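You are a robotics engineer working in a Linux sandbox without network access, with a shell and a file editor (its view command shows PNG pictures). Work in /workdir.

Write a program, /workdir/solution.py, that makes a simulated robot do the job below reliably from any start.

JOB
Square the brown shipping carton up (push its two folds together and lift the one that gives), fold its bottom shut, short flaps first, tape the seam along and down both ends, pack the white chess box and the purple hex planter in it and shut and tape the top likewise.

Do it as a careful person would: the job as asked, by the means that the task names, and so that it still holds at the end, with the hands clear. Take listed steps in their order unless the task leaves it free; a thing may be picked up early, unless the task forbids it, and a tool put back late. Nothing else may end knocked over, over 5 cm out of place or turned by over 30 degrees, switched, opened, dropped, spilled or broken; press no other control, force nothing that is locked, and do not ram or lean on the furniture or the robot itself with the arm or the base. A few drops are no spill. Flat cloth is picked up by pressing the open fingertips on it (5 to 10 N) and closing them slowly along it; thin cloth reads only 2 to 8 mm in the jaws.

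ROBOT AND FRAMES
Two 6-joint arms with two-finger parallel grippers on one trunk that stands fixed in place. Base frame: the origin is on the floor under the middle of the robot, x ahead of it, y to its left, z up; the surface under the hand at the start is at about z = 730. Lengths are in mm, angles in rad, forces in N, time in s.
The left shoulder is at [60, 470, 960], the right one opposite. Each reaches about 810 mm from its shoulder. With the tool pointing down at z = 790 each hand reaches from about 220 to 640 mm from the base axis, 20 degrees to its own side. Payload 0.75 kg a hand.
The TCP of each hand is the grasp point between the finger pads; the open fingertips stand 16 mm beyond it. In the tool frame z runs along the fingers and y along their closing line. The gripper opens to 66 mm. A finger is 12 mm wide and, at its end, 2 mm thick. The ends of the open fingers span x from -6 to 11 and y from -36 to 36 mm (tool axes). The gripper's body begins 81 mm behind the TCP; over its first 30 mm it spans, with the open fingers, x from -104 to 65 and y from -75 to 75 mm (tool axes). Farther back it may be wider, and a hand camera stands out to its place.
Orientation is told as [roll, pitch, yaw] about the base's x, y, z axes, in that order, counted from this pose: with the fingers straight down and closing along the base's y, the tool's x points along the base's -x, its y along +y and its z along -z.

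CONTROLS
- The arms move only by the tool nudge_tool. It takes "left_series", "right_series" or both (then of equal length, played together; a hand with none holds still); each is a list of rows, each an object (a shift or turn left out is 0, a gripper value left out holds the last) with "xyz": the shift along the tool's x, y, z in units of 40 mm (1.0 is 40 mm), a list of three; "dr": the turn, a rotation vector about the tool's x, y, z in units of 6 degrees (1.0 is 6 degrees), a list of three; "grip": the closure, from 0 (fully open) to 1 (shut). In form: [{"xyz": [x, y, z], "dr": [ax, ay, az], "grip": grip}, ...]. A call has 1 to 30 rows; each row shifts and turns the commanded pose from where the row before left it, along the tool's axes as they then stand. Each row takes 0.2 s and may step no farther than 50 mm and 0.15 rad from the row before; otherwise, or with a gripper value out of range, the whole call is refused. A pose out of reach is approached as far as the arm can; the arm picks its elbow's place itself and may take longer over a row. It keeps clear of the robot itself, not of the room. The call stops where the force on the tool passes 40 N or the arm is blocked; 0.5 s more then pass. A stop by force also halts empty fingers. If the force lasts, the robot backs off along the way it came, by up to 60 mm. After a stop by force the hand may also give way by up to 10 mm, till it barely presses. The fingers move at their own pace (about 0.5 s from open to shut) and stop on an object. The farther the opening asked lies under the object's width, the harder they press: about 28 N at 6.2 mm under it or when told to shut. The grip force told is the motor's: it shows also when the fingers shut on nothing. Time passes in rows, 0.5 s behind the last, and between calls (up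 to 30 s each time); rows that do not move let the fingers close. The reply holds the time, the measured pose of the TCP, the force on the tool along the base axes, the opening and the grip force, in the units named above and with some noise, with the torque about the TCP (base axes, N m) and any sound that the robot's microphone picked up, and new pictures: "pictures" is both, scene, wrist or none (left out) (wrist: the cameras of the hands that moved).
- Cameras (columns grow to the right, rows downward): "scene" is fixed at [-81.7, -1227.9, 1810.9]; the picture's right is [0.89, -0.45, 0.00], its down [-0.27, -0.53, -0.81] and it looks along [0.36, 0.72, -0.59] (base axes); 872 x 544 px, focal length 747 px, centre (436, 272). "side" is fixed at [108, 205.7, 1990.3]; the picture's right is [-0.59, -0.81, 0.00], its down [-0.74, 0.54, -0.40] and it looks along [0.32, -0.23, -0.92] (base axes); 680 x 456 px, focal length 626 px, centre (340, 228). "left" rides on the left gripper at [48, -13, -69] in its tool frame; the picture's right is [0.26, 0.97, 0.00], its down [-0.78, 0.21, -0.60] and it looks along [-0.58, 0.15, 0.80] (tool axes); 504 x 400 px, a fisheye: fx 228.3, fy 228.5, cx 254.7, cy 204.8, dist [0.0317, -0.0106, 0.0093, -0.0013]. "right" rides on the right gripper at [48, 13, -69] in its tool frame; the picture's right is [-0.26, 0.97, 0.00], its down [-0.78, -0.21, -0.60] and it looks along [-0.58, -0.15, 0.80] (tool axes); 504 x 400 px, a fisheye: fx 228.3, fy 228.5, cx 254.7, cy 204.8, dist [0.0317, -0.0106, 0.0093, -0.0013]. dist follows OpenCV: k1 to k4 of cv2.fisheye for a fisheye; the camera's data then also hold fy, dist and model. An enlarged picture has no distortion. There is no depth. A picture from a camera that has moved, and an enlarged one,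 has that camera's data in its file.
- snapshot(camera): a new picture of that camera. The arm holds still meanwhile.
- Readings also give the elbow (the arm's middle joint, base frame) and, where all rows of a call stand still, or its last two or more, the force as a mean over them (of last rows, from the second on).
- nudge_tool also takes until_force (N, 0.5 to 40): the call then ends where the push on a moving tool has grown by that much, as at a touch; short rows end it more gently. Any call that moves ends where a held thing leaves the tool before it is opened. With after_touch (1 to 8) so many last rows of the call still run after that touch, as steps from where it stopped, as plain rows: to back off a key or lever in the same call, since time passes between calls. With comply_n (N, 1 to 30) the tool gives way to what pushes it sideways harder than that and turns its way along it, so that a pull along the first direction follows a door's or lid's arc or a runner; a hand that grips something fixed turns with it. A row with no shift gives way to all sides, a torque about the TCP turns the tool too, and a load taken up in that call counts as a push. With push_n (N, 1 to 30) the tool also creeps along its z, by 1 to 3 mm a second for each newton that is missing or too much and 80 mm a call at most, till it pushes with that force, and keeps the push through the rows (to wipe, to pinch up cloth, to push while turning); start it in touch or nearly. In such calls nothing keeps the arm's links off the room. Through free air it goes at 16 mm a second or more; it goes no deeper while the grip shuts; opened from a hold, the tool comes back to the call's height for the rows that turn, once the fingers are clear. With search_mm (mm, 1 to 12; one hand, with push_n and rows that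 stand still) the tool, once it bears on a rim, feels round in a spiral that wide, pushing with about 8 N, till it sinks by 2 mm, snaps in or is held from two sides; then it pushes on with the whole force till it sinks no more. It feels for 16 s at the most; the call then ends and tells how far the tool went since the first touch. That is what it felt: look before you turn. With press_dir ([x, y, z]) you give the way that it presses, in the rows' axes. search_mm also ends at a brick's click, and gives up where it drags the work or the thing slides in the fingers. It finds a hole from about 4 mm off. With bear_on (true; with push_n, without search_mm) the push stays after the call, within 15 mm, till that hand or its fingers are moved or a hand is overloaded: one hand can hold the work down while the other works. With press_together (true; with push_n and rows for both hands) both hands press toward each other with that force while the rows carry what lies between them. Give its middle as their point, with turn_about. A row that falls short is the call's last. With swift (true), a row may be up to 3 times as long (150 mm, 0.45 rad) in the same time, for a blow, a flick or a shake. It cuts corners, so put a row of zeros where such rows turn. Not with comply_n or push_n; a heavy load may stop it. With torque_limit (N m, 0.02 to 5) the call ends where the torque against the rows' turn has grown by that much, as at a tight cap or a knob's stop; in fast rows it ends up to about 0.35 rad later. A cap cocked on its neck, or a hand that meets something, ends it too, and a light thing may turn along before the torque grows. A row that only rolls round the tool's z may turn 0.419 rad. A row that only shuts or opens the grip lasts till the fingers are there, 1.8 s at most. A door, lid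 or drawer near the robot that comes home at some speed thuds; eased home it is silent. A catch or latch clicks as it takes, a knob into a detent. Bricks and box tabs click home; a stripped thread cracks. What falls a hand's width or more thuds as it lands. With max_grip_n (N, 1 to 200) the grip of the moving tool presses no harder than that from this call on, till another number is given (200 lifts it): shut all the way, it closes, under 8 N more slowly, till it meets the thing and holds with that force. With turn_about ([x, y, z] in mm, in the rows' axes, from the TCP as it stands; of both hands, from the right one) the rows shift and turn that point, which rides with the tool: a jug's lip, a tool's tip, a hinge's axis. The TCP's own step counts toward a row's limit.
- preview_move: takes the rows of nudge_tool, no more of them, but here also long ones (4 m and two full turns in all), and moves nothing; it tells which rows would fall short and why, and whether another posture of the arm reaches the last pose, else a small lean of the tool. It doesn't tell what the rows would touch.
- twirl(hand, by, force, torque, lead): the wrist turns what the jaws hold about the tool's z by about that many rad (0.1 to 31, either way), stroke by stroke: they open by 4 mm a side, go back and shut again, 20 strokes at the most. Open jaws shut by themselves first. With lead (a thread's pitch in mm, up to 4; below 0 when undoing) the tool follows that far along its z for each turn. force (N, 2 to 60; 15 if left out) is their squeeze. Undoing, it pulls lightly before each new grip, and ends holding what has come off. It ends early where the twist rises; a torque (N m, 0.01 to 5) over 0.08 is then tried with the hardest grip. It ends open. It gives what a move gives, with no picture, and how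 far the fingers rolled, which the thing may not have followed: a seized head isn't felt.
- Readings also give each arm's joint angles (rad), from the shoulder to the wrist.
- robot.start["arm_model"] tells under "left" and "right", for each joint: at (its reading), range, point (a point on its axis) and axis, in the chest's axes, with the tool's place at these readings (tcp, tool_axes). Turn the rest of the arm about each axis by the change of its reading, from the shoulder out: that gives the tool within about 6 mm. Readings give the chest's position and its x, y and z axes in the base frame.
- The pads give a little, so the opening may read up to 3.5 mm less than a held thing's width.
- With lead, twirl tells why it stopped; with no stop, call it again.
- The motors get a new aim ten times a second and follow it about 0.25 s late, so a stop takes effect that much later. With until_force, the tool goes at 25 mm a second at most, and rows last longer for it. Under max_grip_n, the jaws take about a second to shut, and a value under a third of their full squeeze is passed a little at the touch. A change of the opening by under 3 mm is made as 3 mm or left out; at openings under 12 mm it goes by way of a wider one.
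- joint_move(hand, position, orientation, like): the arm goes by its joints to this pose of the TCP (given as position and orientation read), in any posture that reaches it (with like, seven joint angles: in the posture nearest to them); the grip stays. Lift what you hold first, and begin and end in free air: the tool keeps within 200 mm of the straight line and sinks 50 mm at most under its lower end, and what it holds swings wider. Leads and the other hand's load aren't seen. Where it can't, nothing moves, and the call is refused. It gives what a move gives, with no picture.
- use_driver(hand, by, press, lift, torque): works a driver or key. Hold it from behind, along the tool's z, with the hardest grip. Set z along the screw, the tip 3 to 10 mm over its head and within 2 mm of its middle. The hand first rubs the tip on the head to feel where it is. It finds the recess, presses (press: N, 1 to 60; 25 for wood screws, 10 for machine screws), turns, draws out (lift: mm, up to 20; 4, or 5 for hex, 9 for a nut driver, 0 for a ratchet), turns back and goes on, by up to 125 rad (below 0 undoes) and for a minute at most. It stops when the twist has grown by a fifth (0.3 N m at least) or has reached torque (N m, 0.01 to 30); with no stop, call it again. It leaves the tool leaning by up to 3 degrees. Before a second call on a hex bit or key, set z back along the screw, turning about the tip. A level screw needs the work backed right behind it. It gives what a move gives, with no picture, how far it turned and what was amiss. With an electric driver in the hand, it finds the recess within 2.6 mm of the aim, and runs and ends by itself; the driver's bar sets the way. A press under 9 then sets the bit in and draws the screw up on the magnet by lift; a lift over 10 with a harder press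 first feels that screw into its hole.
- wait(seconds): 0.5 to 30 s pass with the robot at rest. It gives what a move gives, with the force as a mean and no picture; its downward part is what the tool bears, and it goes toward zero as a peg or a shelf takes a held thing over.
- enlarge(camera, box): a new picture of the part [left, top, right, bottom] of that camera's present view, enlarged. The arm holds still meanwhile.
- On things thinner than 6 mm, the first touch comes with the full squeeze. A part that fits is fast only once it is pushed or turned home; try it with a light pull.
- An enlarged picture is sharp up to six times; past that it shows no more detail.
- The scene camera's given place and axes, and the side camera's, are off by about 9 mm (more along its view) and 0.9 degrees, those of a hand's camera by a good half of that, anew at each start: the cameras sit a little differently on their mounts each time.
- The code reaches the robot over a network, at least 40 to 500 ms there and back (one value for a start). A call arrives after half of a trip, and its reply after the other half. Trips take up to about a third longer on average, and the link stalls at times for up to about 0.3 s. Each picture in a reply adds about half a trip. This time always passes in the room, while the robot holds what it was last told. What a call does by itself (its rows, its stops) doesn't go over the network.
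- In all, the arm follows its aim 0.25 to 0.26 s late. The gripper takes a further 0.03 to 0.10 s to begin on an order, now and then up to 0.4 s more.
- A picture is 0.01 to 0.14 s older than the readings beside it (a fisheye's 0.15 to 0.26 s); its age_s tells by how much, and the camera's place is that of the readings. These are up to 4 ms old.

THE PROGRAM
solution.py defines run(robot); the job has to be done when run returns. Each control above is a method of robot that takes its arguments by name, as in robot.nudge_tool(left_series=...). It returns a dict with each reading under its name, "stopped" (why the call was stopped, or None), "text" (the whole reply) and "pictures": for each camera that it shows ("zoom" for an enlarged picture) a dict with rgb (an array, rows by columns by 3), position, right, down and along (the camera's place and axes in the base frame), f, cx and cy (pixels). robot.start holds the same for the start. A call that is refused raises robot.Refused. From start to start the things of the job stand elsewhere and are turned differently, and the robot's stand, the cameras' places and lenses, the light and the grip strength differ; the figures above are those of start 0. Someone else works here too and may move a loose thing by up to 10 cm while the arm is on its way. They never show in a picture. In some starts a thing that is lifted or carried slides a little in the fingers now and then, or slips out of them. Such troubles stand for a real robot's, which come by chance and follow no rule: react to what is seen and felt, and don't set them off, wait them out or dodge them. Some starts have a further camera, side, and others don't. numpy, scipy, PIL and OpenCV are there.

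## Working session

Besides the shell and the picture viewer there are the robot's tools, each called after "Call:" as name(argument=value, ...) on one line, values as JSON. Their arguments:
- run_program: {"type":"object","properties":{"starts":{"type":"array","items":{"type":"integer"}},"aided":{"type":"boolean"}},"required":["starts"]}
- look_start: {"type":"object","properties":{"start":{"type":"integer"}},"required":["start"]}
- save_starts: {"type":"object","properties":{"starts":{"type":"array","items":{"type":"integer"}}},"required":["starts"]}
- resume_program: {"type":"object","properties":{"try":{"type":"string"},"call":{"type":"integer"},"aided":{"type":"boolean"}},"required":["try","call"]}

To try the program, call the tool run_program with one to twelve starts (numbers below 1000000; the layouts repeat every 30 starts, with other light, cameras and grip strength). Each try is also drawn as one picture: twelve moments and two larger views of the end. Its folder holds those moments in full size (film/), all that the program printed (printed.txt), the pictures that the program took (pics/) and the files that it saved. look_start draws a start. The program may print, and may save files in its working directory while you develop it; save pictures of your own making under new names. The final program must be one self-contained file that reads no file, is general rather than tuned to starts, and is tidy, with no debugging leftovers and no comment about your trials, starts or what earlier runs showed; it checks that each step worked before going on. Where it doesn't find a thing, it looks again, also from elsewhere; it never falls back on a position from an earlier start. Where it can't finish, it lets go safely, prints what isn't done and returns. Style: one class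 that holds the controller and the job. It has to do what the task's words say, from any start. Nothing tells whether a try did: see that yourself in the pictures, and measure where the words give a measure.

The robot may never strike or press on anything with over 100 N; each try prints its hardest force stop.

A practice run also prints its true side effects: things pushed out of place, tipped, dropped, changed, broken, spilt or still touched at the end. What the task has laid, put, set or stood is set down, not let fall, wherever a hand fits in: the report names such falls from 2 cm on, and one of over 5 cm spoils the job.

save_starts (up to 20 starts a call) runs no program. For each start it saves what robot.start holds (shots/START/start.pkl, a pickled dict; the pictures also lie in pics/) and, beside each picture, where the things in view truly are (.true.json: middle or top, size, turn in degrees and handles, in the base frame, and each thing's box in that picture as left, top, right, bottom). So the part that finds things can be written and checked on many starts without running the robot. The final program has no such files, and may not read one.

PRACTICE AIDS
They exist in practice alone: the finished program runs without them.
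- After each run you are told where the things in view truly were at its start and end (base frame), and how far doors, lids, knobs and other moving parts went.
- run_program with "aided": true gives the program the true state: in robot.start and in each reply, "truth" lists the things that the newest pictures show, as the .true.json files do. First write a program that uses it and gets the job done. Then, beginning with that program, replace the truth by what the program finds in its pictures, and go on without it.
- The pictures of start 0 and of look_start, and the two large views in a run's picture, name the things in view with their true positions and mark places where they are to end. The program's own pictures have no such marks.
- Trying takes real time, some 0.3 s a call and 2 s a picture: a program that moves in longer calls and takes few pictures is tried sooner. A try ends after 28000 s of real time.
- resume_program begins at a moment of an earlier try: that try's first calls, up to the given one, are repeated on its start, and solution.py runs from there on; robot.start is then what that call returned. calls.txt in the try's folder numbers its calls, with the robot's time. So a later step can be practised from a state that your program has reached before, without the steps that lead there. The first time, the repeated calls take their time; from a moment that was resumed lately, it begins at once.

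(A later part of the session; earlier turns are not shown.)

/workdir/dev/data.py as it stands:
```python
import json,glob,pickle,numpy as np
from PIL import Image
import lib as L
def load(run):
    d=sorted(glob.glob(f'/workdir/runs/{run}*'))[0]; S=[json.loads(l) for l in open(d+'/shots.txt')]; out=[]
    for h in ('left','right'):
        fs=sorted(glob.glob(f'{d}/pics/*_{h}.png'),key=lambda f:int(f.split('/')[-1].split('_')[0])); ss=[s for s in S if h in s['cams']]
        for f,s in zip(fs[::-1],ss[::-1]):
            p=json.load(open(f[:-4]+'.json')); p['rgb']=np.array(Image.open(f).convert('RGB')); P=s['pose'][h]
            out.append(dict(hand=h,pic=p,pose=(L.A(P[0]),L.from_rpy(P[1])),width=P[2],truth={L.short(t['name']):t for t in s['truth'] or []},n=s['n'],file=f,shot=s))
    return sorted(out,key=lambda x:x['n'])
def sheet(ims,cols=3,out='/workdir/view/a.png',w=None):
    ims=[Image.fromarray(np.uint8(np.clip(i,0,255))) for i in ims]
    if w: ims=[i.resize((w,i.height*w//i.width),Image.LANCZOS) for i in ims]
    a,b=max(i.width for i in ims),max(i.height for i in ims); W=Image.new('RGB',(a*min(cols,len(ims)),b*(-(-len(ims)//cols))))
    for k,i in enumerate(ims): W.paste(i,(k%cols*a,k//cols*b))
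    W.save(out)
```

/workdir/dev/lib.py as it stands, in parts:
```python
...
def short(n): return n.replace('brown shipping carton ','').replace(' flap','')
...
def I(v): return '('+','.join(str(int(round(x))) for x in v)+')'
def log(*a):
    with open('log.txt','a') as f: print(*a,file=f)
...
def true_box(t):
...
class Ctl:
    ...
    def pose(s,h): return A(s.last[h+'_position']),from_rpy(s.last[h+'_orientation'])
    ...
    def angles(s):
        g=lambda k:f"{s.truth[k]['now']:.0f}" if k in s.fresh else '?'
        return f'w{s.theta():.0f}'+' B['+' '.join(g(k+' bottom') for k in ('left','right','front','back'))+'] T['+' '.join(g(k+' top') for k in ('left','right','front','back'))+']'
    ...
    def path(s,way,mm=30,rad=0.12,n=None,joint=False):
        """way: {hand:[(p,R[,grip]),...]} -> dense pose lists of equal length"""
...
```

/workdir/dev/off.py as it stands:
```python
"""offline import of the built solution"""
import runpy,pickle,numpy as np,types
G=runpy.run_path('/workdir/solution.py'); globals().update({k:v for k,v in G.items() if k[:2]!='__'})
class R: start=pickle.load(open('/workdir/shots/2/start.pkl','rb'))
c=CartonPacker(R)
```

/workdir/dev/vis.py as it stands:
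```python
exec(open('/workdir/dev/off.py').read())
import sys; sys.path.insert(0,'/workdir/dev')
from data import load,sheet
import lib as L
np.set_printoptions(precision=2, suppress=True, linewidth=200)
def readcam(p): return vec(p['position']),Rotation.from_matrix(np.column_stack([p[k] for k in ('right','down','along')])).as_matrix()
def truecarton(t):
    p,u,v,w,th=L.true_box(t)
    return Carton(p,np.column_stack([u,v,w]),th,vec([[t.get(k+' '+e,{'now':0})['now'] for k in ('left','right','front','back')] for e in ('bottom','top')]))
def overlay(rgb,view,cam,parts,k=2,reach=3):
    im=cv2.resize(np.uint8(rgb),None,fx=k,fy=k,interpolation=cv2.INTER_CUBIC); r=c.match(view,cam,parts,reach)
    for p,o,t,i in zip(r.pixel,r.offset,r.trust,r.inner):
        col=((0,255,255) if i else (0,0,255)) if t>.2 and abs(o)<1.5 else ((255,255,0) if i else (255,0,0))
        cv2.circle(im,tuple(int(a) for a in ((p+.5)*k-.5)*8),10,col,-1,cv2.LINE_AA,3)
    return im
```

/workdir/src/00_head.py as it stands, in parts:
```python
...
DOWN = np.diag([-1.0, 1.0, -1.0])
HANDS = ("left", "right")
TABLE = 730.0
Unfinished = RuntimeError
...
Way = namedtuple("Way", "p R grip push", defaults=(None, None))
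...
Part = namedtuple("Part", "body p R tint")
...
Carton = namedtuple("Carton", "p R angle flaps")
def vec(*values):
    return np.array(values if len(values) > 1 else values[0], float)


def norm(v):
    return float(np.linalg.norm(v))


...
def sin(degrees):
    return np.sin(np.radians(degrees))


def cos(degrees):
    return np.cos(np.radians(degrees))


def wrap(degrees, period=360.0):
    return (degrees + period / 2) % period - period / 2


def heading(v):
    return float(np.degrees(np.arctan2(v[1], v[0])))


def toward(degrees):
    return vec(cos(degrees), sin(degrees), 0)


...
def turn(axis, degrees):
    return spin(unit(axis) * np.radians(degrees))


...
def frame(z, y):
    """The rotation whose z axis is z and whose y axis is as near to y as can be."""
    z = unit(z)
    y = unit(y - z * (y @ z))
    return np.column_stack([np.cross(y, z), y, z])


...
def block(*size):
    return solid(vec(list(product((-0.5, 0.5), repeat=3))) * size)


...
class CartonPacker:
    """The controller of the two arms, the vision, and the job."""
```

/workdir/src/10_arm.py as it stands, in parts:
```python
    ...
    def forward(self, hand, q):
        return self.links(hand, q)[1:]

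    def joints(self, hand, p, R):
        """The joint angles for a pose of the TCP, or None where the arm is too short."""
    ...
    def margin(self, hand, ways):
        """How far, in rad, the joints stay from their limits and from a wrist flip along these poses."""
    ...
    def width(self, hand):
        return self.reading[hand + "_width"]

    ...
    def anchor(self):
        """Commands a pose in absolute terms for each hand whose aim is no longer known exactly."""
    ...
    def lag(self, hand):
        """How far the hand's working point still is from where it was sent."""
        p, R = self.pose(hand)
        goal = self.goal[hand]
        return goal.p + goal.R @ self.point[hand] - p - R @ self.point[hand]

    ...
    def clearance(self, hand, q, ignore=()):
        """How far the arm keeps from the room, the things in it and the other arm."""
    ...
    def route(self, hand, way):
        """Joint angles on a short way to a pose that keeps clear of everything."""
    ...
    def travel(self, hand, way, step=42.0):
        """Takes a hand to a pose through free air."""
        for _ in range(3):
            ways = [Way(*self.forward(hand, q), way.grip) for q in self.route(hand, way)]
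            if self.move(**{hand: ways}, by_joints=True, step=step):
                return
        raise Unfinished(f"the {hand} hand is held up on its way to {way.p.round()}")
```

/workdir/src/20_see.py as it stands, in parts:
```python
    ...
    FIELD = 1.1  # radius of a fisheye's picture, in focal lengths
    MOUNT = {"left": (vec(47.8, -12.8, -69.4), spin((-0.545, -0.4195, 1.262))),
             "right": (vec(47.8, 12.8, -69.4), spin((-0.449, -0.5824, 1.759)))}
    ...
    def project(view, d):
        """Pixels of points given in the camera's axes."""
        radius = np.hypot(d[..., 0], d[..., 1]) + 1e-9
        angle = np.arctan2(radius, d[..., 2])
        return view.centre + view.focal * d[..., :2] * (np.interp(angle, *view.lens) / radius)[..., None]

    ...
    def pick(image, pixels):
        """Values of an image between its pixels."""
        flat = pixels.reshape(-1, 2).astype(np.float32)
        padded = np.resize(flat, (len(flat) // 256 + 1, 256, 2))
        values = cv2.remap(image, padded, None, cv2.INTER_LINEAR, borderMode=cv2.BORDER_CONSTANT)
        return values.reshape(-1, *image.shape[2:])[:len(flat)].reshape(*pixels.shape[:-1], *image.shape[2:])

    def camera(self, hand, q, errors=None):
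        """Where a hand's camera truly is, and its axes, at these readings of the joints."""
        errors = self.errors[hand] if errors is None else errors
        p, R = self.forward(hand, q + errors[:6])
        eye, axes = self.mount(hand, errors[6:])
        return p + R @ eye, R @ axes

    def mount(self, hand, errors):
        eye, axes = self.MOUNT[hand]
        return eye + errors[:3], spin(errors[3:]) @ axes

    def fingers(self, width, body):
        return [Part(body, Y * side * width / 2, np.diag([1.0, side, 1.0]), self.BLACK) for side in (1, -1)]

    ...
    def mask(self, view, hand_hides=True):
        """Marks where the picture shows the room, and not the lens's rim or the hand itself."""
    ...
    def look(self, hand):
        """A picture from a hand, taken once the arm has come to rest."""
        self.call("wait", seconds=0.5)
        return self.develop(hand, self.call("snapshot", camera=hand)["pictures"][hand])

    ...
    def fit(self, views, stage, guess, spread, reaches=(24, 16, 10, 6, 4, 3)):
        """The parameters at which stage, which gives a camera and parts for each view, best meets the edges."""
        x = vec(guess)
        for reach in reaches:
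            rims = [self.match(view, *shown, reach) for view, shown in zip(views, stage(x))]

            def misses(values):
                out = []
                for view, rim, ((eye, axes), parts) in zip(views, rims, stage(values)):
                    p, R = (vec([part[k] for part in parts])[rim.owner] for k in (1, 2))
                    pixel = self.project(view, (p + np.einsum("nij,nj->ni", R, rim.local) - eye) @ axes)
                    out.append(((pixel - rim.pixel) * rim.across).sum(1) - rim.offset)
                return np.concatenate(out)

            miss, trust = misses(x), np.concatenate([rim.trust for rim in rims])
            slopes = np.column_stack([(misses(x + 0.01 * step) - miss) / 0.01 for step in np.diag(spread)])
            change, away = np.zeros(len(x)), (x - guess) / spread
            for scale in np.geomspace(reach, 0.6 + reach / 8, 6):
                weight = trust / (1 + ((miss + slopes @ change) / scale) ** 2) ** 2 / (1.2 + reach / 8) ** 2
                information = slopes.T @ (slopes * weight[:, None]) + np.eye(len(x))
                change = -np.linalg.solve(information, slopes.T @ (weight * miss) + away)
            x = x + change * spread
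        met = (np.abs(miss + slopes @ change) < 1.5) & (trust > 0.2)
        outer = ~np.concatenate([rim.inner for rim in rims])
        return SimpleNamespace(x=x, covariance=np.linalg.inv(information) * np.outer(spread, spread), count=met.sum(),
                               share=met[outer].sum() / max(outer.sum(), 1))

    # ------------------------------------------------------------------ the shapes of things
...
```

```bash
cd /workdir && python3 - <<'E'
s=open('src/20_see.py').read()
s=s.replace('''        met = (np.abs(miss + slopes @ change) < 1.5) & (trust > 0.2)
        outer = ~np.concatenate([rim.inner for rim in rims])
        return SimpleNamespace(x=x, covariance=np.linalg.inv(information) * np.outer(spread, spread), count=met.sum(),
                               share=met[outer].sum() / max(outer.sum(), 1))
''','''        met = (np.abs(miss + slopes @ change) < 2) & (trust > 0.2)
        outer = ~np.concatenate([rim.inner for rim in rims])
        seen_in = np.repeat(np.arange(len(views)), [len(rim.inner) for rim in rims])
        hits, tries = (np.bincount(seen_in[chosen], minlength=len(views)) for chosen in (met & outer, outer))
        return SimpleNamespace(x=x, doubt=np.sqrt(np.diag(np.linalg.inv(information))) * spread, count=met.sum(),
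                               share=hits.sum() / max(tries.sum(), 1), shares=(hits + 8) / (tries + 8))

    def colours(self, views, points):
        """The log colours that the views show at these points, the nearer and steeper ones counting more."""
        total, weights = 0, 1e-9
        for view in views:
            eye, axes = self.camera(view.hand, view.q)
            pixels, sight = self.project(view, (points - eye) @ axes), eye - points
            weight = self.pick(view.clear, pixels) * (300 * sight[..., 2] / (sight ** 2).sum(-1))[...] ** 4
            total, weights = total + self.pick(view.colour, pixels) * weight[..., None], weights + weight
        return total / weights[..., None], weights > 0.01

    def chart(self, views, height):
        """A map of the table at a height: its points, their log colours less the table's, and which are seen."""
        x, y = np.meshgrid(np.arange(160, 800, self.CELL), np.arange(-800, 480, self.CELL), indexing="ij")
        points = np.stack([x, y, np.full_like(x, TABLE + height)], -1)
        colours, seen = self.colours(views, points)
        green = seen & (colours @ vec(-1, 1, 0) > 0.05) & (np.abs(x - 400) < 170)
        return points, (colours - np.median(colours[green if green.any() else seen], 0)) * seen[..., None], seen

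    def find_patch(self, points, likeness, length, width):
        """Where a rectangle fills a map of likeness (-1 to 1) best, how it is turned, and how well it fills it."""
        reach = np.hypot(length, width) / 2 + 25
        x, y = np.meshgrid(*[np.arange(-(reach // self.CELL), reach // self.CELL + 1) * self.CELL] * 2, indexing="ij")
        found = []
        for yaw in range(0, 180, 5):
            beyond = np.maximum(np.abs(x * cos(yaw) + y * sin(yaw)) - length / 2,
                                np.abs(y * cos(yaw) - x * sin(yaw)) - width / 2)
            inside, ring = beyond < 0, (beyond > 4) & (beyond < 24)
            scores = cv2.filter2D(np.float32(likeness), -1, np.float32(0.6 * inside / inside.sum() - 0.4 * ring / ring.sum()),
                                  borderType=cv2.BORDER_CONSTANT)
            found.append((scores.max(), yaw, points.reshape(-1, 3)[scores.argmax()]))
        score, yaw, p = max(found, key=lambda f: f[0])
        return p, yaw, score
''').replace(")[...] ** 4",") ** 4")
s=s.replace('''    MOUNT = {''','''    CELL = 4.0
    MOUNT = {''')
open('src/20_see.py','w').write(s)
E
cat > src/30_survey.py <<'E'

    # ------------------------------------------------------------------ the survey

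    # Joint angles from which the hands look at the table; they differ enough to tell each joint's error.
    SURVEY = {"left": ((0.78, 0.1, 1.45, 0, 1.95, 0.8), (0.86, 0.92, 0.8, -0.08, 0.64, -2.09),
                       (1.3, 0.97, 0.86, -1.24, 0.52, -2.5), (1.27, 0.4, 1.76, -1.21, 0.99, -0.37),
                       (1.27, 0.48, 1.44, 0.44, 0.75, 0.81), (0.75, 0.97, 0.7, 0.83, 1.63, 0.13),
                       (0.61, 0.78, 1.24, 1.18, 1.41, -0.17)),
              "right": ((0.72, 0.89, 0.81, -0.12, 1.36, 2.46), (1.21, 0.01, 2.11, -0.23, 1.37, 0.42),
                        (0.98, 0.11, 2.55, -2.64, 0.78, -1.41), (1.06, 0.84, 1.16, -1.08, 1.62, -1.55),
                        (0.08, 0, 2.31, -0.38, 0.43, -1.54), (-0.13, 0.54, 1.63, 0.82, 1.87, -0.18),
                        (-0.2, 0.3, 1.3, 0, 1.8, 0))}
    ERROR_SPREAD = vec(0.02, 0.02, 0.02, 0.05, 0.05, 0.035, 7, 7, 7, 0.01, 0.01, 0.01)
    FLAT_MIDDLE = TABLE + 6.3

    def park(self, hand):
        self.travel(hand, Way(self.SHOULDER[hand] + vec(270, 0, 90), DOWN, 0))

    def survey(self):
        views = []
        self.park("right")
        for hand in HANDS:
            for q in self.SURVEY[hand]:
                self.travel(hand, Way(*self.forward(hand, vec(q) + self.errors[hand][:6]), 0))
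                views.append(self.look(hand))
            self.park(hand)
        return views

    def flat(self, x, y, yaw):
        return Carton(vec(x, y, self.FLAT_MIDDLE), turn(Z, yaw), 2.0, np.zeros((2, 4)))

    def find_flat(self, views):
        """Roughly where the flat carton lies, and its heading but for half a turn."""
        points, colours, seen = self.chart(views, 10)
        likeness = np.clip(colours @ self.CARD / 0.2 - 1.5, -1, 1) * seen
        p, yaw, score = self.find_patch(points, likeness, self.LENGTH + self.WIDTH, 245)
        if score < 0.45:
            raise Unfinished("the flat carton isn't to be seen")
        return vec(p[0], p[1], yaw)

    def face_slots(self, views, place):
        """Turns a flat's place by half a turn where its dark slots lie on the other side of its middle."""
        flat = self.flat(*place)
        slots = vec([[(side * 35 + x, y, 5) for x in range(-6, 7) for y in (-105, -90, -75, -60, 60, 75, 90, 105)]
                     for side in (-1, 1)])
        depth = np.zeros(2)
        for view in views:
            colours, seen = self.colours([view], flat.p + slots @ flat.R.T)
            light, seen = colours.mean(-1).reshape(2, 13, 8), seen.reshape(2, 13, 8).all(1)
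            depth += ((light.max(1) - light.min(1)) * seen).sum(1)
        return place + vec(0, 0, 180 * (depth[1] > depth[0]))

    def calibrate(self, views):
        """Finds the errors of the joints' readings and of the cameras' mounts, and where the flat lies."""
        own = []
        for hand in HANDS:
            taken = [view for view in views if view.hand == hand]
            mean = SimpleNamespace(**vars(taken[0]))
            mean.colour = np.log(np.mean([np.exp(view.colour) for view in taken], 0))
            self.mask(mean, hand_hides=False)
            own.append(mean)
            self.errors[hand][6:] = self.fit(
                [mean], lambda x: [(self.mount(hand, x), self.fingers(mean.width, self.FINGER))], np.zeros(6),
                self.ERROR_SPREAD[6:], (32, 24, 16, 10, 6, 4)).x
            for view in taken:
                self.mask(view)

        def stage(x):
            errors, panels = {"left": x[:12], "right": x[12:24]}, self.panels(self.flat(*x[24:]))
            return ([(self.camera(view.hand, view.q, errors[view.hand]), panels) for view in views]
                    + [(self.mount(view.hand, errors[view.hand][6:]), self.fingers(view.width, self.FINGER))
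                       for view in own])

        place = self.find_flat(views)
        for reaches, slack in (((48, 40, 32, 24, 16, 10, 6), vec([1] * 6 + [0.1] * 6)), ((8, 6, 4, 3, 3), 1)):
            spread = np.concatenate([self.ERROR_SPREAD * slack, self.ERROR_SPREAD * slack, (40, 40, 15)])
            found = self.fit(views + own, stage, np.concatenate([*self.errors.values(), place]), spread, reaches)
            self.errors = {"left": found.x[:12], "right": found.x[12:24]}
            place = self.face_slots(views, found.x[24:])
        for hand in HANDS:
            self.goal[hand] = Way(*self.pose(hand))
        return self.flat(*place), found
E
cat > dev/hook.py <<'E'

# ---- development only
import sys, os, json, pickle, time, copy, glob, traceback
sys.path.insert(0,'/workdir/dev')
import lib as L
from lib import I, log, A
np.set_printoptions(precision=2, suppress=True, linewidth=200)
def pack(o):
    if isinstance(o,tuple) and hasattr(o,'_fields'): return ('#'+type(o).__name__,[pack(x) for x in o])
    if isinstance(o,dict): return {k:pack(v) for k,v in o.items()}
    if isinstance(o,list): return [pack(x) for x in o]
    return copy.deepcopy(o)
def unpack(o):
    if isinstance(o,tuple) and len(o)==2 and isinstance(o[0],str) and o[0][0]=='#': return globals()[o[0][1:]](*map(unpack,o[1]))
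    if isinstance(o,dict): return {k:unpack(v) for k,v in o.items()}
    if isinstance(o,list): return [unpack(x) for x in o]
    return o
class Dev(CartonPacker):
    SKIP=('robot','reading','truth','fresh','n','states','t0','tag')
    def __init__(s,robot):
        s.truth={}; s.fresh={}; s.n=0; s.states=[]; s.t0=time.time(); s.take(robot.start); s.tag=''
        CartonPacker.__init__(s,robot)
    def restore(s,run,tag=None):
        M=[m for f in glob.glob(f'/workdir/runs/{run}*/marks.pkl') for m in pickle.load(open(f,'rb')) if tag in (None,m[0])]
        t,clock,q,d=min(M,key=lambda m:abs(m[1]-s.reading['clock'])+20*norm(m[2]-np.r_[s.angles('left'),s.angles('right')]))
        s.__dict__.update(unpack(d)); log('restored',t,round(clock-s.reading['clock'],1))
    def mark(s,tag):
        s.states.append((tag,s.reading['clock'],np.r_[s.angles('left'),s.angles('right')],pack({k:v for k,v in s.__dict__.items() if k not in s.SKIP})))
        pickle.dump(s.states,open('marks.pkl','wb')); log(f"[{s.n} t={s.reading['clock']:.1f}] ==== {tag} (real {time.time()-s.t0:.0f})")
    def take(s,r):
        if r.get('truth'):
            s.fresh={L.short(t['name']):t for t in r['truth']}; s.truth.update(s.fresh)
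    def call(s,name,**k):
        s.n+=1; r=CartonPacker.call(s,name,**k); s.take(r)
        for l in r.get('text','').split('\n'):
            if (l.startswith('heard') and 'rip' not in l) or 'out of reach' in l or 'fell short' in l: log('   ',l[:150],f"t={s.reading['clock']:.1f}")
        if r.get('stopped'): log(f"    STOP t={s.reading['clock']:.1f}",r['stopped'][:110])
        if r.get('pictures'):
            with open('shots.txt','a') as f: print(json.dumps({'n':s.n,'clock':s.reading['clock'],'cams':list(r['pictures']),'pose':{h:[s.reading[h+k] for k in ('_position','_orientation','_width')] for h in HANDS},'q':{h:s.angles(h) for h in HANDS},'errors':s.errors,'truth':r.get('truth')},default=lambda a:np.asarray(a).tolist()),file=f)
        return r
    def box(s): return L.true_box(s.fresh)[:4]
    def theta(s): return L.true_box(s.fresh)[4]
    folds=L.Ctl.angles
    def st(s,tag='',hands=HANDS):
        out=f"[{s.n} t={s.reading['clock']:.1f}] {tag}"
        for h in hands: out+=f" |{h[0]} p{I(s.pose(h)[0])} lag{I(s.lag(h))} w{s.width(h):.0f}"
        log(out)
    def bs(s,tag,hands=HANDS):
        c,u,v,w=s.box(); s.st(f"{tag} {s.folds()} c{I(c)} u{I(u*100)} v{I(v*100)}",hands)
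def run(robot):
    s=Dev(robot)
    try: test(s)
    except Exception: log(''.join(l for l in traceback.format_exc().splitlines(1) if '~~' not in l and '^^' not in l)[-600:])
    log(f"[{s.n} t={s.reading['clock']:.1f}] end (real {time.time()-s.t0:.0f})")
E
cat > tests/t.py <<'E'
def test(c):
    c.things={'leaflet':[Part(block(300,620,280),vec(640+150,-230,TABLE+140),np.eye(3),None)],'low':[Part(block(900,1800,60),vec(450,0,TABLE+30),np.eye(3),None)]}
    c.anchor(); V=c.survey(); t=time.time(); K,f=c.calibrate(V); p,u,v,w=c.box()
    log('flat',K.p-p,round(wrap(heading(K.R[:,0])-heading(u)),2),f.shares,round(time.time()-t,1))
    for h in HANDS: log(h,I(c.errors[h][:6]*1000),c.errors[h][6:9],I(c.errors[h][9:]*1000))
    c.mark('surveyed')
E
tools/build tests/t.py; cat > tools/lgs <<'E'
#!/bin/bash
# logs of all starts of a run (default: the last)
cd /workdir; r=${1:-$(ls runs | tail -1 | cut -d_ -f1)}
for d in $(ls -d runs/${r}_* | sort -V); do tools/lg $(basename $d)/ 2>&1; done
E
chmod +x tools/lgs; sed -i "s|+'\*'))\[-1\]|+'*' if not sys.argv[-1].endswith('/') else '/workdir/runs/'+sys.argv[1][:-1]))[-1]|" tools/lg; sed -i "s|^print(d)|print('#',d.split('/')[-1])|" tools/lg; grep -n "^d=" tools/lg
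cat > /tmp/m.py <<'E'
exec(open('/workdir/dev/vis.py').read())
import time
def setq(h,q): c.reading[h+'_joint angles']=np.insert(q,2,0); c.goal[h]=Way(*c.forward(h,q))
c.things={'leaflet':[Part(block(300,620,280),vec(640+150,-230,TABLE+140),np.eye(3),None)],'low':[Part(block(900,1800,60),vec(450,0,TABLE+30),np.eye(3),None)]}
def tr(h,w,step=0):
    t=time.time(); a=c.angles(h); r=c.route(h,w); setq(h,r[-1]); print(h,len(r),round(time.time()-t,2),L.I(w.p),round(c.clearance(h,r[-1])),round(min(c.clearance(h,np.linspace(x,y,20)).min() for x,y in zip([a]+r,r))),L.I(c.camera(h,r[-1])[0]),L.I(c.camera(h,r[-1])[1][:,2]*100))
c.travel=tr; c.look=lambda h:None; c.survey()
E
python3 /tmp/m.py
```

```text
751 solution.py
4:d=sorted(glob.glob('/workdir/runs/'+(sys.argv[1] if len(sys.argv)>1 else '')+'*' if not sys.argv[-1].endswith('/') else '/workdir/runs/'+sys.argv[1][:-1]))[-1]
right 1 0.0 (330,-470,1050) 224 153 (282,-457,1119) (58,-15,-80)
left 1 0.0 (287,245,1071) 218 206 (258,213,1145) (36,38,-85)
left 1 0.0 (532,-64,908) 82 82 (540,-6,970) (-11,-68,-72)
left 1 0.0 (346,-209,928) 76 76 (295,-193,994) (60,-17,-79)
left 1 0.0 (352,58,936) 81 52 (309,104,993) (49,-56,-67)
left 3 0.25 (173,-91,930) 53 47 (134,-53,996) (48,-43,-76)
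left 1 0.0 (366,-16,917) 86 50 (367,38,984) (0,-63,-78)
left 1 0.0 (382,22,919) 73 73 (378,91,970) (6,-80,-59)
left 1 0.0 (330,470,1050) 224 73 (282,457,1119) (58,15,-80)
right 1 0.0 (515,-102,866) 52 41 (525,-54,936) (-12,-58,-81)
right 1 0.0 (191,-249,919) 52 52 (144,-249,990) (57,2,-82)
right 1 0.0 (343,-170,917) 55 48 (276,-169,969) (78,-3,-62)
right 1 0.0 (452,-130,909) 62 55 (429,-92,982) (26,-44,-86)
right 1 0.0 (425,-472,878) 60 60 (399,-512,949) (30,49,-82)
right 1 0.0 (407,-374,943) 82 39 (410,-432,1006) (-2,67,-75)
right 1 0.0 (447,-548,1027) 101 59 (422,-530,1106) (32,-22,-92)
right 1 0.0 (330,-470,1050) 224 101 (282,-457,1119) (58,-15,-80)
```

```bash
cd /workdir && cat > /tmp/n.py <<'E'
exec(open('/workdir/dev/vis.py').read())
for h,cam,look in (('left',vec(400,150,1070),vec(0,0,-1)),('right',vec(480,-560,1060),vec(.1,0,-1))):
    e,a=c.MOUNT[h]
    for roll in range(0,360,45):
        A_=frame(look,toward(roll)); R=A_@a.T; p=cam-R@e; q=c.joints(h,p,R)
        if q is not None: print(h,roll,q,round(c.margin(h,[Way(p,R)]),2))
E
python3 /tmp/n.py
```

```text
left 0 [0.61 0.81 0.68 0.42 2.15 0.49] 0.05
left 45 [0.51 0.47 1.28 0.61 1.59 0.98] 0.61
left 90 [0.54 0.18 1.73 0.67 0.98 1.54] 0.83
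left 135 [0.74 0.04 1.92 0.05 0.55 2.81] 0.25
left 180 [ 0.96  0.16  1.76 -0.66  0.94 -2.12] 0.79
left 225 [ 1.    0.45  1.32 -0.62  1.54 -1.54] 0.66
left 270 [ 0.91  0.79  0.73 -0.44  2.11 -1.06] 0.09
right 0 [-0.17  0.69  0.9  -0.1   2.08 -0.45] 0.12
right 45 [-0.01  0.51  1.22 -0.45  1.76 -1.04] 0.44
right 90 [ 0.07  0.25  1.67 -0.68  1.26 -1.5 ] 0.94
right 135 [-0.02  0.    2.03 -0.74  0.66 -2.12] 0.51
right 180 [-0.3  -0.06  2.11  0.51  0.42  2.19] 0.27
right 225 [-0.48  0.13  1.86  0.8   1.01  1.19] 0.86
right 270 [-0.47  0.4   1.43  0.61  1.55  0.72] 0.65
right 315 [-0.34  0.63  1.02  0.32  1.97  0.22] 0.22
```

```bash
cd /workdir && python3 - <<'E'
s=open('src/30_survey.py').read()
s=s.replace("(0.78, 0.1, 1.45, 0, 1.95, 0.8)","(0.96, 0.35, 1.45, -0.64, 1.35, -1.7)")
s=s.replace('''(0.08, 0, 2.31, -0.38, 0.43, -1.54), (-0.13, 0.54, 1.63, 0.82, 1.87, -0.18),
                        (-0.2, 0.3, 1.3, 0, 1.8, 0))}''','''(0.08, 0, 2.31, -0.38, 0.43, -1.54), (-0.02, 0, 2.03, -0.74, 0.66, -2.12),
                        (-0.13, 0.54, 1.63, 0.82, 1.87, -0.18))}''')
open('src/30_survey.py','w').write(s)
E
tools/build tests/t.py
```

```text
751 solution.py
```

Call:
run_program(starts=[0,2,14,19,22,23], aided=true)

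```text
start 0: the program ran to its end; ended at 79 s after 47 calls; force stops 0; side effects: none; picture: runs/066_start0/film.png
truly, at the start (base frame, mm): white chess box middle [529.0, 107.0, 749.0], turned -51.0 degrees; brown shipping carton inside top [405.0, -76.0, 803.0], turned -123.0 degrees; purple hex planter middle [491.0, 216.0, 751.0], turned -12.0 degrees; brown shipping carton back bottom flap middle [294.0, -171.0, 741.0], turned to 0.0 degrees (shut 90.0, open 0.0); brown shipping carton front bottom flap middle [370.0, -53.0, 732.0], turned to 0.0 degrees (shut 90.0, open 0.0); brown shipping carton left bottom flap middle [393.0, -26.0, 738.0], turned to 0.0 degrees (shut 90.0, open 0.0); brown shipping carton back wall middle [366.0, -218.0, 741.0], turned to 178.0 degrees (shut 90.0, open 0.0); brown shipping carton right bottom flap middle [278.0, -202.0, 734.0], turned to -0.0 degrees (shut 90.0, open 0.0); brown shipping carton left wall middle [462.0, -71.0, 738.0], turned to 2.0 degrees (shut 90.0, open 0.0); brown shipping carton right wall middle [347.0, -247.0, 734.0], turned to 2.0 degrees (shut 90.0, open 0.0); brown shipping carton back top flap middle [439.0, -265.0, 741.0], turned to 0.0 degrees (shut 90.0, open 0.0); brown shipping carton front top flap middle [515.0, -148.0, 732.0], turned to 0.0 degrees (shut 90.0, open 0.0); brown shipping carton left top flap middle [531.0, -116.0, 738.0], turned to 0.0 degrees (shut 90.0, open 0.0); brown shipping carton right top flap middle [416.0, -292.0, 734.0], turned to -0.0 degrees (shut 90.0, open 0.0)
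truly, at the end (base frame, mm): white chess box middle [529.0, 107.0, 749.0], turned -51.0 degrees; brown shipping carton inside top [405.0, -76.0, 803.0], turned -123.0 degrees; purple hex planter middle [491.0, 216.0, 751.0], turned -12.0 degrees; brown shipping carton right top flap middle [416.0, -292.0, 734.0], turned to -0.0 degrees (shut 90.0, open 0.0); brown shipping carton right wall middle [347.0, -247.0, 734.0], turned to 2.0 degrees (shut 90.0, open 0.0); brown shipping carton back top flap middle [439.0, -265.0, 741.0], turned to 0.0 degrees (shut 90.0, open 0.0); brown shipping carton back wall middle [366.0, -218.0, 741.0], turned to 178.0 degrees (shut 90.0, open 0.0); brown shipping carton right bottom flap middle [278.0, -202.0, 734.0], turned to -0.0 degrees (shut 90.0, open 0.0); brown shipping carton back bottom flap middle [294.0, -171.0, 741.0], turned to 0.0 degrees (shut 90.0, open 0.0); blue tape gun middle [637.0, -497.0, 759.0], turned 1.0 degrees
truly, parts that move: brown shipping carton back bottom flap turns from 90 (shut) to 0 (open) degrees: 0 at the start, 0 to 0 on the way, 0 at the end; brown shipping carton front bottom flap turns from 90 (shut) to 0 (open) degrees: 0 at the start, 0 to 0 on the way, 0 at the end; brown shipping carton left bottom flap turns from 90 (shut) to 0 (open) degrees: 0 at the start, 0 to 0 on the way, 0 at the end; brown shipping carton back wall turns from 90 (shut) to 0 (open) degrees: 178 at the start, 178 to 178 on the way, 178 at the end; brown shipping carton right bottom flap turns from 90 (shut) to 0 (open) degrees: -0 at the start, -0 to -0 on the way, -0 at the end; brown shipping carton left wall turns from 90 (shut) to 0 (open) degrees: 2 at the start, 2 to 2 on the way, 2 at the end; brown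 shipping carton right wall turns from 90 (shut) to 0 (open) degrees: 2 at the start, 2 to 2 on the way, 2 at the end; brown shipping carton back top flap turns from 90 (shut) to 0 (open) degrees: 0 at the start, 0 to 0 on the way, 0 at the end

start 2: the program ran to its end; ended at 91 s after 47 calls; force stops 0; side effects: none; picture: runs/066_start2/film.png
truly, at the start (base frame, mm): brown shipping carton middle [385.0, -88.0, 732.0], turned -100.0 degrees; white chess box middle [536.0, 98.0, 749.0], turned -46.0 degrees; brown shipping carton inside top [341.0, -80.0, 803.0], turned -100.0 degrees; purple hex planter middle [477.0, 228.0, 751.0], turned -63.0 degrees; brown shipping carton back wall middle [361.0, -225.0, 741.0], turned to 178.0 degrees (shut 90.0, open 0.0); brown shipping carton back bottom flap middle [276.0, -211.0, 741.0], turned to 0.0 degrees (shut 90.0, open 0.0); brown shipping carton back top flap middle [447.0, -240.0, 741.0], turned to 0.0 degrees (shut 90.0, open 0.0); brown shipping carton right bottom flap middle [274.0, -246.0, 734.0], turned to -0.0 degrees (shut 90.0, open 0.0); brown shipping carton left wall middle [391.0, -53.0, 738.0], turned to 2.0 degrees (shut 90.0, open 0.0); brown shipping carton front bottom flap middle [300.0, -73.0, 732.0], turned to 0.0 degrees (shut 90.0, open 0.0); brown shipping carton front top flap middle [470.0, -102.0, 732.0], turned to 0.0 degrees (shut 90.0, open 0.0); brown shipping carton left bottom flap middle [310.0, -39.0, 738.0], turned to 0.0 degrees (shut 90.0, open 0.0); brown shipping carton left top flap middle [472.0, -67.0, 738.0], turned to 0.0 degrees (shut 90.0, open 0.0); carton leaflet middle [779.0, -173.0, 863.0], turned -94.0 degrees
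truly, at the end (base frame, mm): brown shipping carton middle [385.0, -88.0, 732.0], turned -100.0 degrees; white chess box middle [536.0, 98.0, 749.0], turned -46.0 degrees; brown shipping carton inside top [341.0, -80.0, 803.0], turned -100.0 degrees; purple hex planter middle [477.0, 228.0, 751.0], turned -63.0 degrees; brown shipping carton right wall middle [355.0, -260.0, 734.0], turned to 2.0 degrees (shut 90.0, open 0.0); brown shipping carton right bottom flap middle [274.0, -246.0, 734.0], turned to -0.0 degrees (shut 90.0, open 0.0); brown shipping carton back wall middle [361.0, -225.0, 741.0], turned to 178.0 degrees (shut 90.0, open 0.0); brown shipping carton back top flap middle [447.0, -240.0, 741.0], turned to 0.0 degrees (shut 90.0, open 0.0); brown shipping carton back bottom flap middle [276.0, -211.0, 741.0], turned to 0.0 degrees (shut 90.0, open 0.0); blue tape gun middle [618.0, -498.0, 759.0], turned -11.0 degrees
truly, parts that move: brown shipping carton back wall turns from 90 (shut) to 0 (open) degrees: 178 at the start, 178 to 178 on the way, 178 at the end; brown shipping carton back bottom flap turns from 90 (shut) to 0 (open) degrees: 0 at the start, 0 to 0 on the way, 0 at the end; brown shipping carton back top flap turns from 90 (shut) to 0 (open) degrees: 0 at the start, 0 to 0 on the way, 0 at the end; brown shipping carton right bottom flap turns from 90 (shut) to 0 (open) degrees: -0 at the start, -0 to -0 on the way, -0 at the end; brown shipping carton left wall turns from 90 (shut) to 0 (open) degrees: 2 at the start, 2 to 2 on the way, 2 at the end; brown shipping carton front bottom flap turns from 90 (shut) to 0 (open) degrees: 0 at the start, 0 to 0 on the way, 0 at the end; brown shipping carton front top flap turns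 from 90 (shut) to 0 (open) degrees: 0 at the start, 0 to 0 on the way, 0 at the end; brown shipping carton left bottom flap turns from 90 (shut) to 0 (open) degrees: 0 at the start, 0 to 0 on the way, 0 at the end

start 14: the program ran to its end; ended at 78 s after 47 calls; force stops 0; side effects: none; picture: runs/066_start14/film.png
truly, at the start (base frame, mm): brown shipping carton middle [601.0, -283.0, 732.0], turned -90.0 degrees; white chess box middle [531.0, -28.0, 749.0], turned -66.0 degrees; brown shipping carton inside top [556.0, -283.0, 803.0], turned -90.0 degrees; purple hex planter middle [538.0, 100.0, 751.0], turned -91.0 degrees; brown shipping carton back bottom flap middle [516.0, -423.0, 741.0], turned to 0.0 degrees (shut 90.0, open 0.0); brown shipping carton front bottom flap middle [514.0, -283.0, 732.0], turned to 0.0 degrees (shut 90.0, open 0.0); brown shipping carton back wall middle [602.0, -423.0, 741.0], turned to 178.0 degrees (shut 90.0, open 0.0); brown shipping carton left bottom flap middle [518.0, -248.0, 738.0], turned to 0.0 degrees (shut 90.0, open 0.0); brown shipping carton left wall middle [600.0, -248.0, 738.0], turned to 2.0 degrees (shut 90.0, open 0.0); brown shipping carton back top flap middle [688.0, -422.0, 741.0], turned to 0.0 degrees (shut 90.0, open 0.0); brown shipping carton front top flap middle [687.0, -282.0, 732.0], turned to 0.0 degrees (shut 90.0, open 0.0); brown shipping carton left top flap middle [683.0, -247.0, 738.0], turned to 0.0 degrees (shut 90.0, open 0.0)
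truly, at the end (base frame, mm): brown shipping carton middle [601.0, -283.0, 732.0], turned -90.0 degrees; white chess box middle [531.0, -28.0, 749.0], turned -66.0 degrees; brown shipping carton inside top [556.0, -283.0, 803.0], turned -90.0 degrees; purple hex planter middle [538.0, 100.0, 751.0], turned -91.0 degrees; brown shipping carton back bottom flap middle [516.0, -423.0, 741.0], turned to 0.0 degrees (shut 90.0, open 0.0); brown shipping carton front bottom flap middle [514.0, -283.0, 732.0], turned to 0.0 degrees (shut 90.0, open 0.0); brown shipping carton back wall middle [602.0, -423.0, 741.0], turned to 178.0 degrees (shut 90.0, open 0.0); brown shipping carton left bottom flap middle [518.0, -248.0, 738.0], turned to 0.0 degrees (shut 90.0, open 0.0)
truly, parts that move: brown shipping carton back bottom flap turns from 90 (shut) to 0 (open) degrees: 0 at the start, 0 to 0 on the way, 0 at the end; brown shipping carton front bottom flap turns from 90 (shut) to 0 (open) degrees: 0 at the start, 0 to 0 on the way, 0 at the end; brown shipping carton back wall turns from 90 (shut) to 0 (open) degrees: 178 at the start, 178 to 178 on the way, 178 at the end; brown shipping carton left bottom flap turns from 90 (shut) to 0 (open) degrees: 0 at the start, 0 to 0 on the way, 0 at the end; brown shipping carton left wall turns from 90 (shut) to 0 (open) degrees: 2 at the start, 2 to 2 on the way, 2 at the end; brown shipping carton back top flap turns from 90 (shut) to 0 (open) degrees: 0 at the start, 0 to 0 on the way, 0 at the end; brown shipping carton front top flap turns from 90 (shut) to 0 (open) degrees: 0 at the start, 0 to 0 on the way, 0 at the end; brown shipping carton left top flap turns from 90 (shut) to 0 (open) degrees: 0 at the start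, 0 to 0 on the way, 0 at the end

start 19: the program ran to its end; ended at 80 s after 47 calls; force stops 0; side effects: none; picture: runs/066_start19/film.png
truly, at the start (base frame, mm): brown shipping carton middle [385.0, -188.0, 732.0], turned 0.0 degrees; white chess box middle [486.0, 56.0, 749.0], turned 53.0 degrees; brown shipping carton inside top [385.0, -232.0, 803.0], turned 0.0 degrees; purple hex planter middle [463.0, 232.0, 751.0], turned -137.0 degrees; brown shipping carton left bottom flap middle [350.0, -270.0, 738.0], turned to 0.0 degrees (shut 90.0, open 0.0); brown shipping carton front bottom flap middle [385.0, -274.0, 732.0], turned to 0.0 degrees (shut 90.0, open 0.0); brown shipping carton left wall middle [350.0, -188.0, 738.0], turned to 2.0 degrees (shut 90.0, open 0.0); brown shipping carton back bottom flap middle [525.0, -274.0, 741.0], turned to 0.0 degrees (shut 90.0, open 0.0); brown shipping carton back wall middle [525.0, -188.0, 741.0], turned to 178.0 degrees (shut 90.0, open 0.0); brown shipping carton left top flap middle [349.0, -106.0, 738.0], turned to 0.0 degrees (shut 90.0, open 0.0); brown shipping carton front top flap middle [385.0, -102.0, 732.0], turned to 0.0 degrees (shut 90.0, open 0.0); brown shipping carton back top flap middle [524.0, -101.0, 741.0], turned to 0.0 degrees (shut 90.0, open 0.0); blue tape gun middle [610.0, -497.0, 759.0], turned 0.0 degrees; carton leaflet middle [781.0, -201.0, 863.0], turned -87.0 degrees
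truly, at the end (base frame, mm): white chess box middle [486.0, 56.0, 749.0], turned 53.0 degrees; brown shipping carton inside top [385.0, -232.0, 803.0], turned 0.0 degrees; purple hex planter middle [463.0, 232.0, 751.0], turned -137.0 degrees; brown shipping carton left bottom flap middle [350.0, -270.0, 738.0], turned to 0.0 degrees (shut 90.0, open 0.0); brown shipping carton front bottom flap middle [385.0, -274.0, 732.0], turned to 0.0 degrees (shut 90.0, open 0.0); brown shipping carton back bottom flap middle [525.0, -274.0, 741.0], turned to 0.0 degrees (shut 90.0, open 0.0); brown shipping carton left wall middle [350.0, -188.0, 738.0], turned to 2.0 degrees (shut 90.0, open 0.0); blue tape gun middle [610.0, -497.0, 759.0], turned 0.0 degrees
truly, parts that move: brown shipping carton left bottom flap turns from 90 (shut) to 0 (open) degrees: 0 at the start, 0 to 0 on the way, 0 at the end; brown shipping carton front bottom flap turns from 90 (shut) to 0 (open) degrees: 0 at the start, 0 to 0 on the way, 0 at the end; brown shipping carton left wall turns from 90 (shut) to 0 (open) degrees: 2 at the start, 2 to 2 on the way, 2 at the end; brown shipping carton back bottom flap turns from 90 (shut) to 0 (open) degrees: 0 at the start, 0 to 0 on the way, 0 at the end; brown shipping carton back wall turns from 90 (shut) to 0 (open) degrees: 178 at the start, 178 to 178 on the way, 178 at the end; brown shipping carton left top flap turns from 90 (shut) to 0 (open) degrees: 0 at the start, 0 to 0 on the way, 0 at the end; brown shipping carton front top flap turns from 90 (shut) to 0 (open) degrees: 0 at the start, 0 to 0 on the way, 0 at the end; brown shipping carton back top flap turns from 90 (shut) to 0 (open) degrees: 0 at the start, 0 to 0 on the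 way, 0 at the end

start 22: the program ran to its end; ended at 90 s after 47 calls; force stops 0; side effects: none; picture: runs/066_start22/film.png
truly, at the start (base frame, mm): white chess box middle [472.0, 127.0, 749.0], turned 31.0 degrees; brown shipping carton inside top [433.0, -32.0, 803.0], turned -173.0 degrees; purple hex planter middle [326.0, 181.0, 751.0], turned -60.0 degrees; brown shipping carton back wall middle [300.0, -94.0, 741.0], turned to 178.0 degrees (shut 90.0, open 0.0); brown shipping carton back top flap middle [311.0, -179.0, 741.0], turned to 0.0 degrees (shut 90.0, open 0.0); brown shipping carton back bottom flap middle [289.0, -8.0, 741.0], turned to 0.0 degrees (shut 90.0, open 0.0); brown shipping carton right bottom flap middle [255.0, -17.0, 734.0], turned to -0.0 degrees (shut 90.0, open 0.0); brown shipping carton front top flap middle [450.0, -162.0, 732.0], turned to 0.0 degrees (shut 90.0, open 0.0); brown shipping carton left wall middle [474.0, -71.0, 738.0], turned to 2.0 degrees (shut 90.0, open 0.0); brown shipping carton left top flap middle [484.0, -153.0, 738.0], turned to 0.0 degrees (shut 90.0, open 0.0); brown shipping carton front bottom flap middle [428.0, 10.0, 732.0], turned to 0.0 degrees (shut 90.0, open 0.0); brown shipping carton left bottom flap middle [463.0, 10.0, 738.0], turned to 0.0 degrees (shut 90.0, open 0.0)
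truly, at the end (base frame, mm): white chess box middle [472.0, 127.0, 749.0], turned 31.0 degrees; brown shipping carton inside top [433.0, -32.0, 803.0], turned -173.0 degrees; purple hex planter middle [326.0, 181.0, 751.0], turned -60.0 degrees; brown shipping carton back top flap middle [311.0, -179.0, 741.0], turned to 0.0 degrees (shut 90.0, open 0.0)
truly, parts that move: brown shipping carton back wall turns from 90 (shut) to 0 (open) degrees: 178 at the start, 178 to 178 on the way, 178 at the end; brown shipping carton back top flap turns from 90 (shut) to 0 (open) degrees: 0 at the start, 0 to 0 on the way, 0 at the end; brown shipping carton back bottom flap turns from 90 (shut) to 0 (open) degrees: 0 at the start, 0 to 0 on the way, 0 at the end; brown shipping carton right bottom flap turns from 90 (shut) to 0 (open) degrees: -0 at the start, -0 to -0 on the way, -0 at the end; brown shipping carton front top flap turns from 90 (shut) to 0 (open) degrees: 0 at the start, 0 to 0 on the way, 0 at the end; brown shipping carton left wall turns from 90 (shut) to 0 (open) degrees: 2 at the start, 2 to 2 on the way, 2 at the end; brown shipping carton left top flap turns from 90 (shut) to 0 (open) degrees: 0 at the start, 0 to 0 on the way, 0 at the end; brown shipping carton front bottom flap turns from 90 (shut) to 0 (open) degrees: 0 at the start, 0 to 0 on the way, 0 at the end

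start 23: the program ran to its end; ended at 84 s after 47 calls; force stops 0; side effects: none; picture: runs/066_start23/film.png
truly, at the start (base frame, mm): white chess box middle [441.0, 4.0, 749.0], turned -73.0 degrees; brown shipping carton inside top [464.0, -274.0, 803.0], turned -91.0 degrees; purple hex planter middle [384.0, 174.0, 751.0], turned -52.0 degrees; brown shipping carton left bottom flap middle [427.0, -238.0, 738.0], turned to 0.0 degrees (shut 90.0, open 0.0); brown shipping carton front bottom flap middle [422.0, -274.0, 732.0], turned to 0.0 degrees (shut 90.0, open 0.0); brown shipping carton back bottom flap middle [421.0, -413.0, 741.0], turned to 0.0 degrees (shut 90.0, open 0.0); brown shipping carton left wall middle [509.0, -239.0, 738.0], turned to 2.0 degrees (shut 90.0, open 0.0); brown shipping carton right bottom flap middle [424.0, -449.0, 734.0], turned to -0.0 degrees (shut 90.0, open 0.0); brown shipping carton back wall middle [507.0, -414.0, 741.0], turned to 178.0 degrees (shut 90.0, open 0.0); brown shipping carton right wall middle [507.0, -450.0, 734.0], turned to 2.0 degrees (shut 90.0, open 0.0); brown shipping carton left top flap middle [592.0, -240.0, 738.0], turned to 0.0 degrees (shut 90.0, open 0.0); brown shipping carton front top flap middle [595.0, -276.0, 732.0], turned to 0.0 degrees (shut 90.0, open 0.0); brown shipping carton back top flap middle [594.0, -415.0, 741.0], turned to 0.0 degrees (shut 90.0, open 0.0); brown shipping carton right top flap middle [589.0, -450.0, 734.0], turned to -0.0 degrees (shut 90.0, open 0.0); carton leaflet middle [730.0, -258.0, 863.0], turned -90.0 degrees
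truly, at the end (base frame, mm): brown shipping carton middle [509.0, -275.0, 732.0], turned -91.0 degrees; white chess box middle [441.0, 4.0, 749.0], turned -73.0 degrees; brown shipping carton inside top [464.0, -274.0, 803.0], turned -91.0 degrees; purple hex planter middle [384.0, 174.0, 751.0], turned -52.0 degrees; brown shipping carton back bottom flap middle [421.0, -413.0, 741.0], turned to 0.0 degrees (shut 90.0, open 0.0); brown shipping carton right bottom flap middle [424.0, -449.0, 734.0], turned to -0.0 degrees (shut 90.0, open 0.0); brown shipping carton back wall middle [507.0, -414.0, 741.0], turned to 178.0 degrees (shut 90.0, open 0.0); brown shipping carton right wall middle [507.0, -450.0, 734.0], turned to 2.0 degrees (shut 90.0, open 0.0); brown shipping carton front bottom flap middle [422.0, -274.0, 732.0], turned to 0.0 degrees (shut 90.0, open 0.0); brown shipping carton left bottom flap middle [427.0, -238.0, 738.0], turned to 0.0 degrees (shut 90.0, open 0.0); brown shipping carton right top flap middle [589.0, -450.0, 734.0], turned to -0.0 degrees (shut 90.0, open 0.0); brown shipping carton back top flap middle [594.0, -415.0, 741.0], turned to 0.0 degrees (shut 90.0, open 0.0); brown shipping carton left wall middle [509.0, -239.0, 738.0], turned to 2.0 degrees (shut 90.0, open 0.0)
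truly, parts that move: brown shipping carton left bottom flap turns from 90 (shut) to 0 (open) degrees: 0 at the start, 0 to 0 on the way, 0 at the end; brown shipping carton front bottom flap turns from 90 (shut) to 0 (open) degrees: 0 at the start, 0 to 0 on the way, 0 at the end; brown shipping carton back bottom flap turns from 90 (shut) to 0 (open) degrees: 0 at the start, 0 to 0 on the way, 0 at the end; brown shipping carton left wall turns from 90 (shut) to 0 (open) degrees: 2 at the start, 2 to 2 on the way, 2 at the end; brown shipping carton right bottom flap turns from 90 (shut) to 0 (open) degrees: -0 at the start, -0 to -0 on the way, -0 at the end; brown shipping carton back wall turns from 90 (shut) to 0 (open) degrees: 178 at the start, 178 to 178 on the way, 178 at the end; brown shipping carton right wall turns from 90 (shut) to 0 (open) degrees: 2 at the start, 2 to 2 on the way, 2 at the end; brown shipping carton left top flap turns from 90 (shut) to 0 (open) degrees: 0 at the start, 0 to 0 on the way, 0 at the end
```

```bash
cd /workdir && tools/lgs | cut -c1-200
```

```text
# 066_start0
flat [-1.1  -2.89 -1.75] -0.46 [0.96 1.   0.97 0.98 0.98 0.99 0.99 1.   0.99 0.99 1.   0.96 1.   1.   0.74 1.  ] 2.3
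left (18,-6,-1,-31,-6,9) [-6.51  1.93  8.29] (2,-11,0)
right (18,1,-1,-67,10,7) [-2.01  0.62 -4.54] (3,3,-5)
[47 79.0] ==== surveyed (real 47)
[47 79.0] end (real 47)
# 066_start2
flat [ 0.08  8.19 -0.19] 0.93 [0.99 1.   1.   1.   0.93 0.99 0.99 0.98 1.   0.99 1.   0.98 0.89 0.99 1.   1.  ] 1.6
left (2,2,7,-59,38,32) [-2.85  4.99  3.42] (-12,4,6)
right (-11,-11,9,85,-30,-40) [  0.68   7.35 -12.85] (-10,-8,0)
[47 91.1] ==== surveyed (real 51)
[47 91.1] end (real 51)
# 066_start14
flat [-6.33  1.1  -0.17] 0.07 [0.98 0.9  1.   0.99 1.   0.99 1.   0.99 1.   0.99 0.99 0.99 0.98 0.99 1.   1.  ] 1.6
left (-21,-7,8,39,54,16) [-0.88 -3.22  6.71] (-7,6,0)
right (10,-1,1,-20,38,-42) [ 1.27  3.51 -1.4 ] (-6,1,-3)
[47 78.2] ==== surveyed (real 47)
[47 78.2] end (real 47)
# 066_start19
flat [-7.47 -0.17 -0.16] 0.36 [1.   0.99 0.98 0.99 0.99 0.99 0.99 1.   0.99 1.   1.   0.98 0.96 0.99 1.   1.  ] 2.3
left (13,4,-4,-37,30,25) [-4.27  0.23 -1.74] (-5,-2,8)
right (17,3,-1,-48,31,57) [-0.1  -3.58 -2.17] (0,-1,-5)
[47 80.3] ==== surveyed (real 47)
[47 80.3] end (real 47)
# 066_start22
flat [ 3.02 -4.19 -1.62] -0.92 [0.98 0.97 1.   1.   0.75 1.   1.   0.99 1.   1.   0.98 0.95 1.   0.99 1.   1.  ] 1.7
left (5,-4,-5,16,-26,12) [-0.66 -1.57  1.93] (0,-5,-2)
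right (-14,-4,6,-6,10,34) [ 5.31 -3.7  -6.22] (5,7,9)
[47 90.0] ==== surveyed (real 52)
[47 90.0] end (real 52)
# 066_start23
flat [2.76 1.14 0.04] -0.45 [0.98 0.99 0.99 0.98 1.   0.97 0.95 0.97 1.   0.98 0.95 0.99 0.99 1.   1.   1.  ] 1.7
left (8,2,-4,-33,-3,-48) [ 2.65 -2.28  5.46] (-1,-3,4)
right (-16,4,-10,50,5,-97) [ 1.1  -1.4   3.72] (-1,-6,6)
[47 84.0] ==== surveyed (real 47)
[47 84.0] end (real 47)
```

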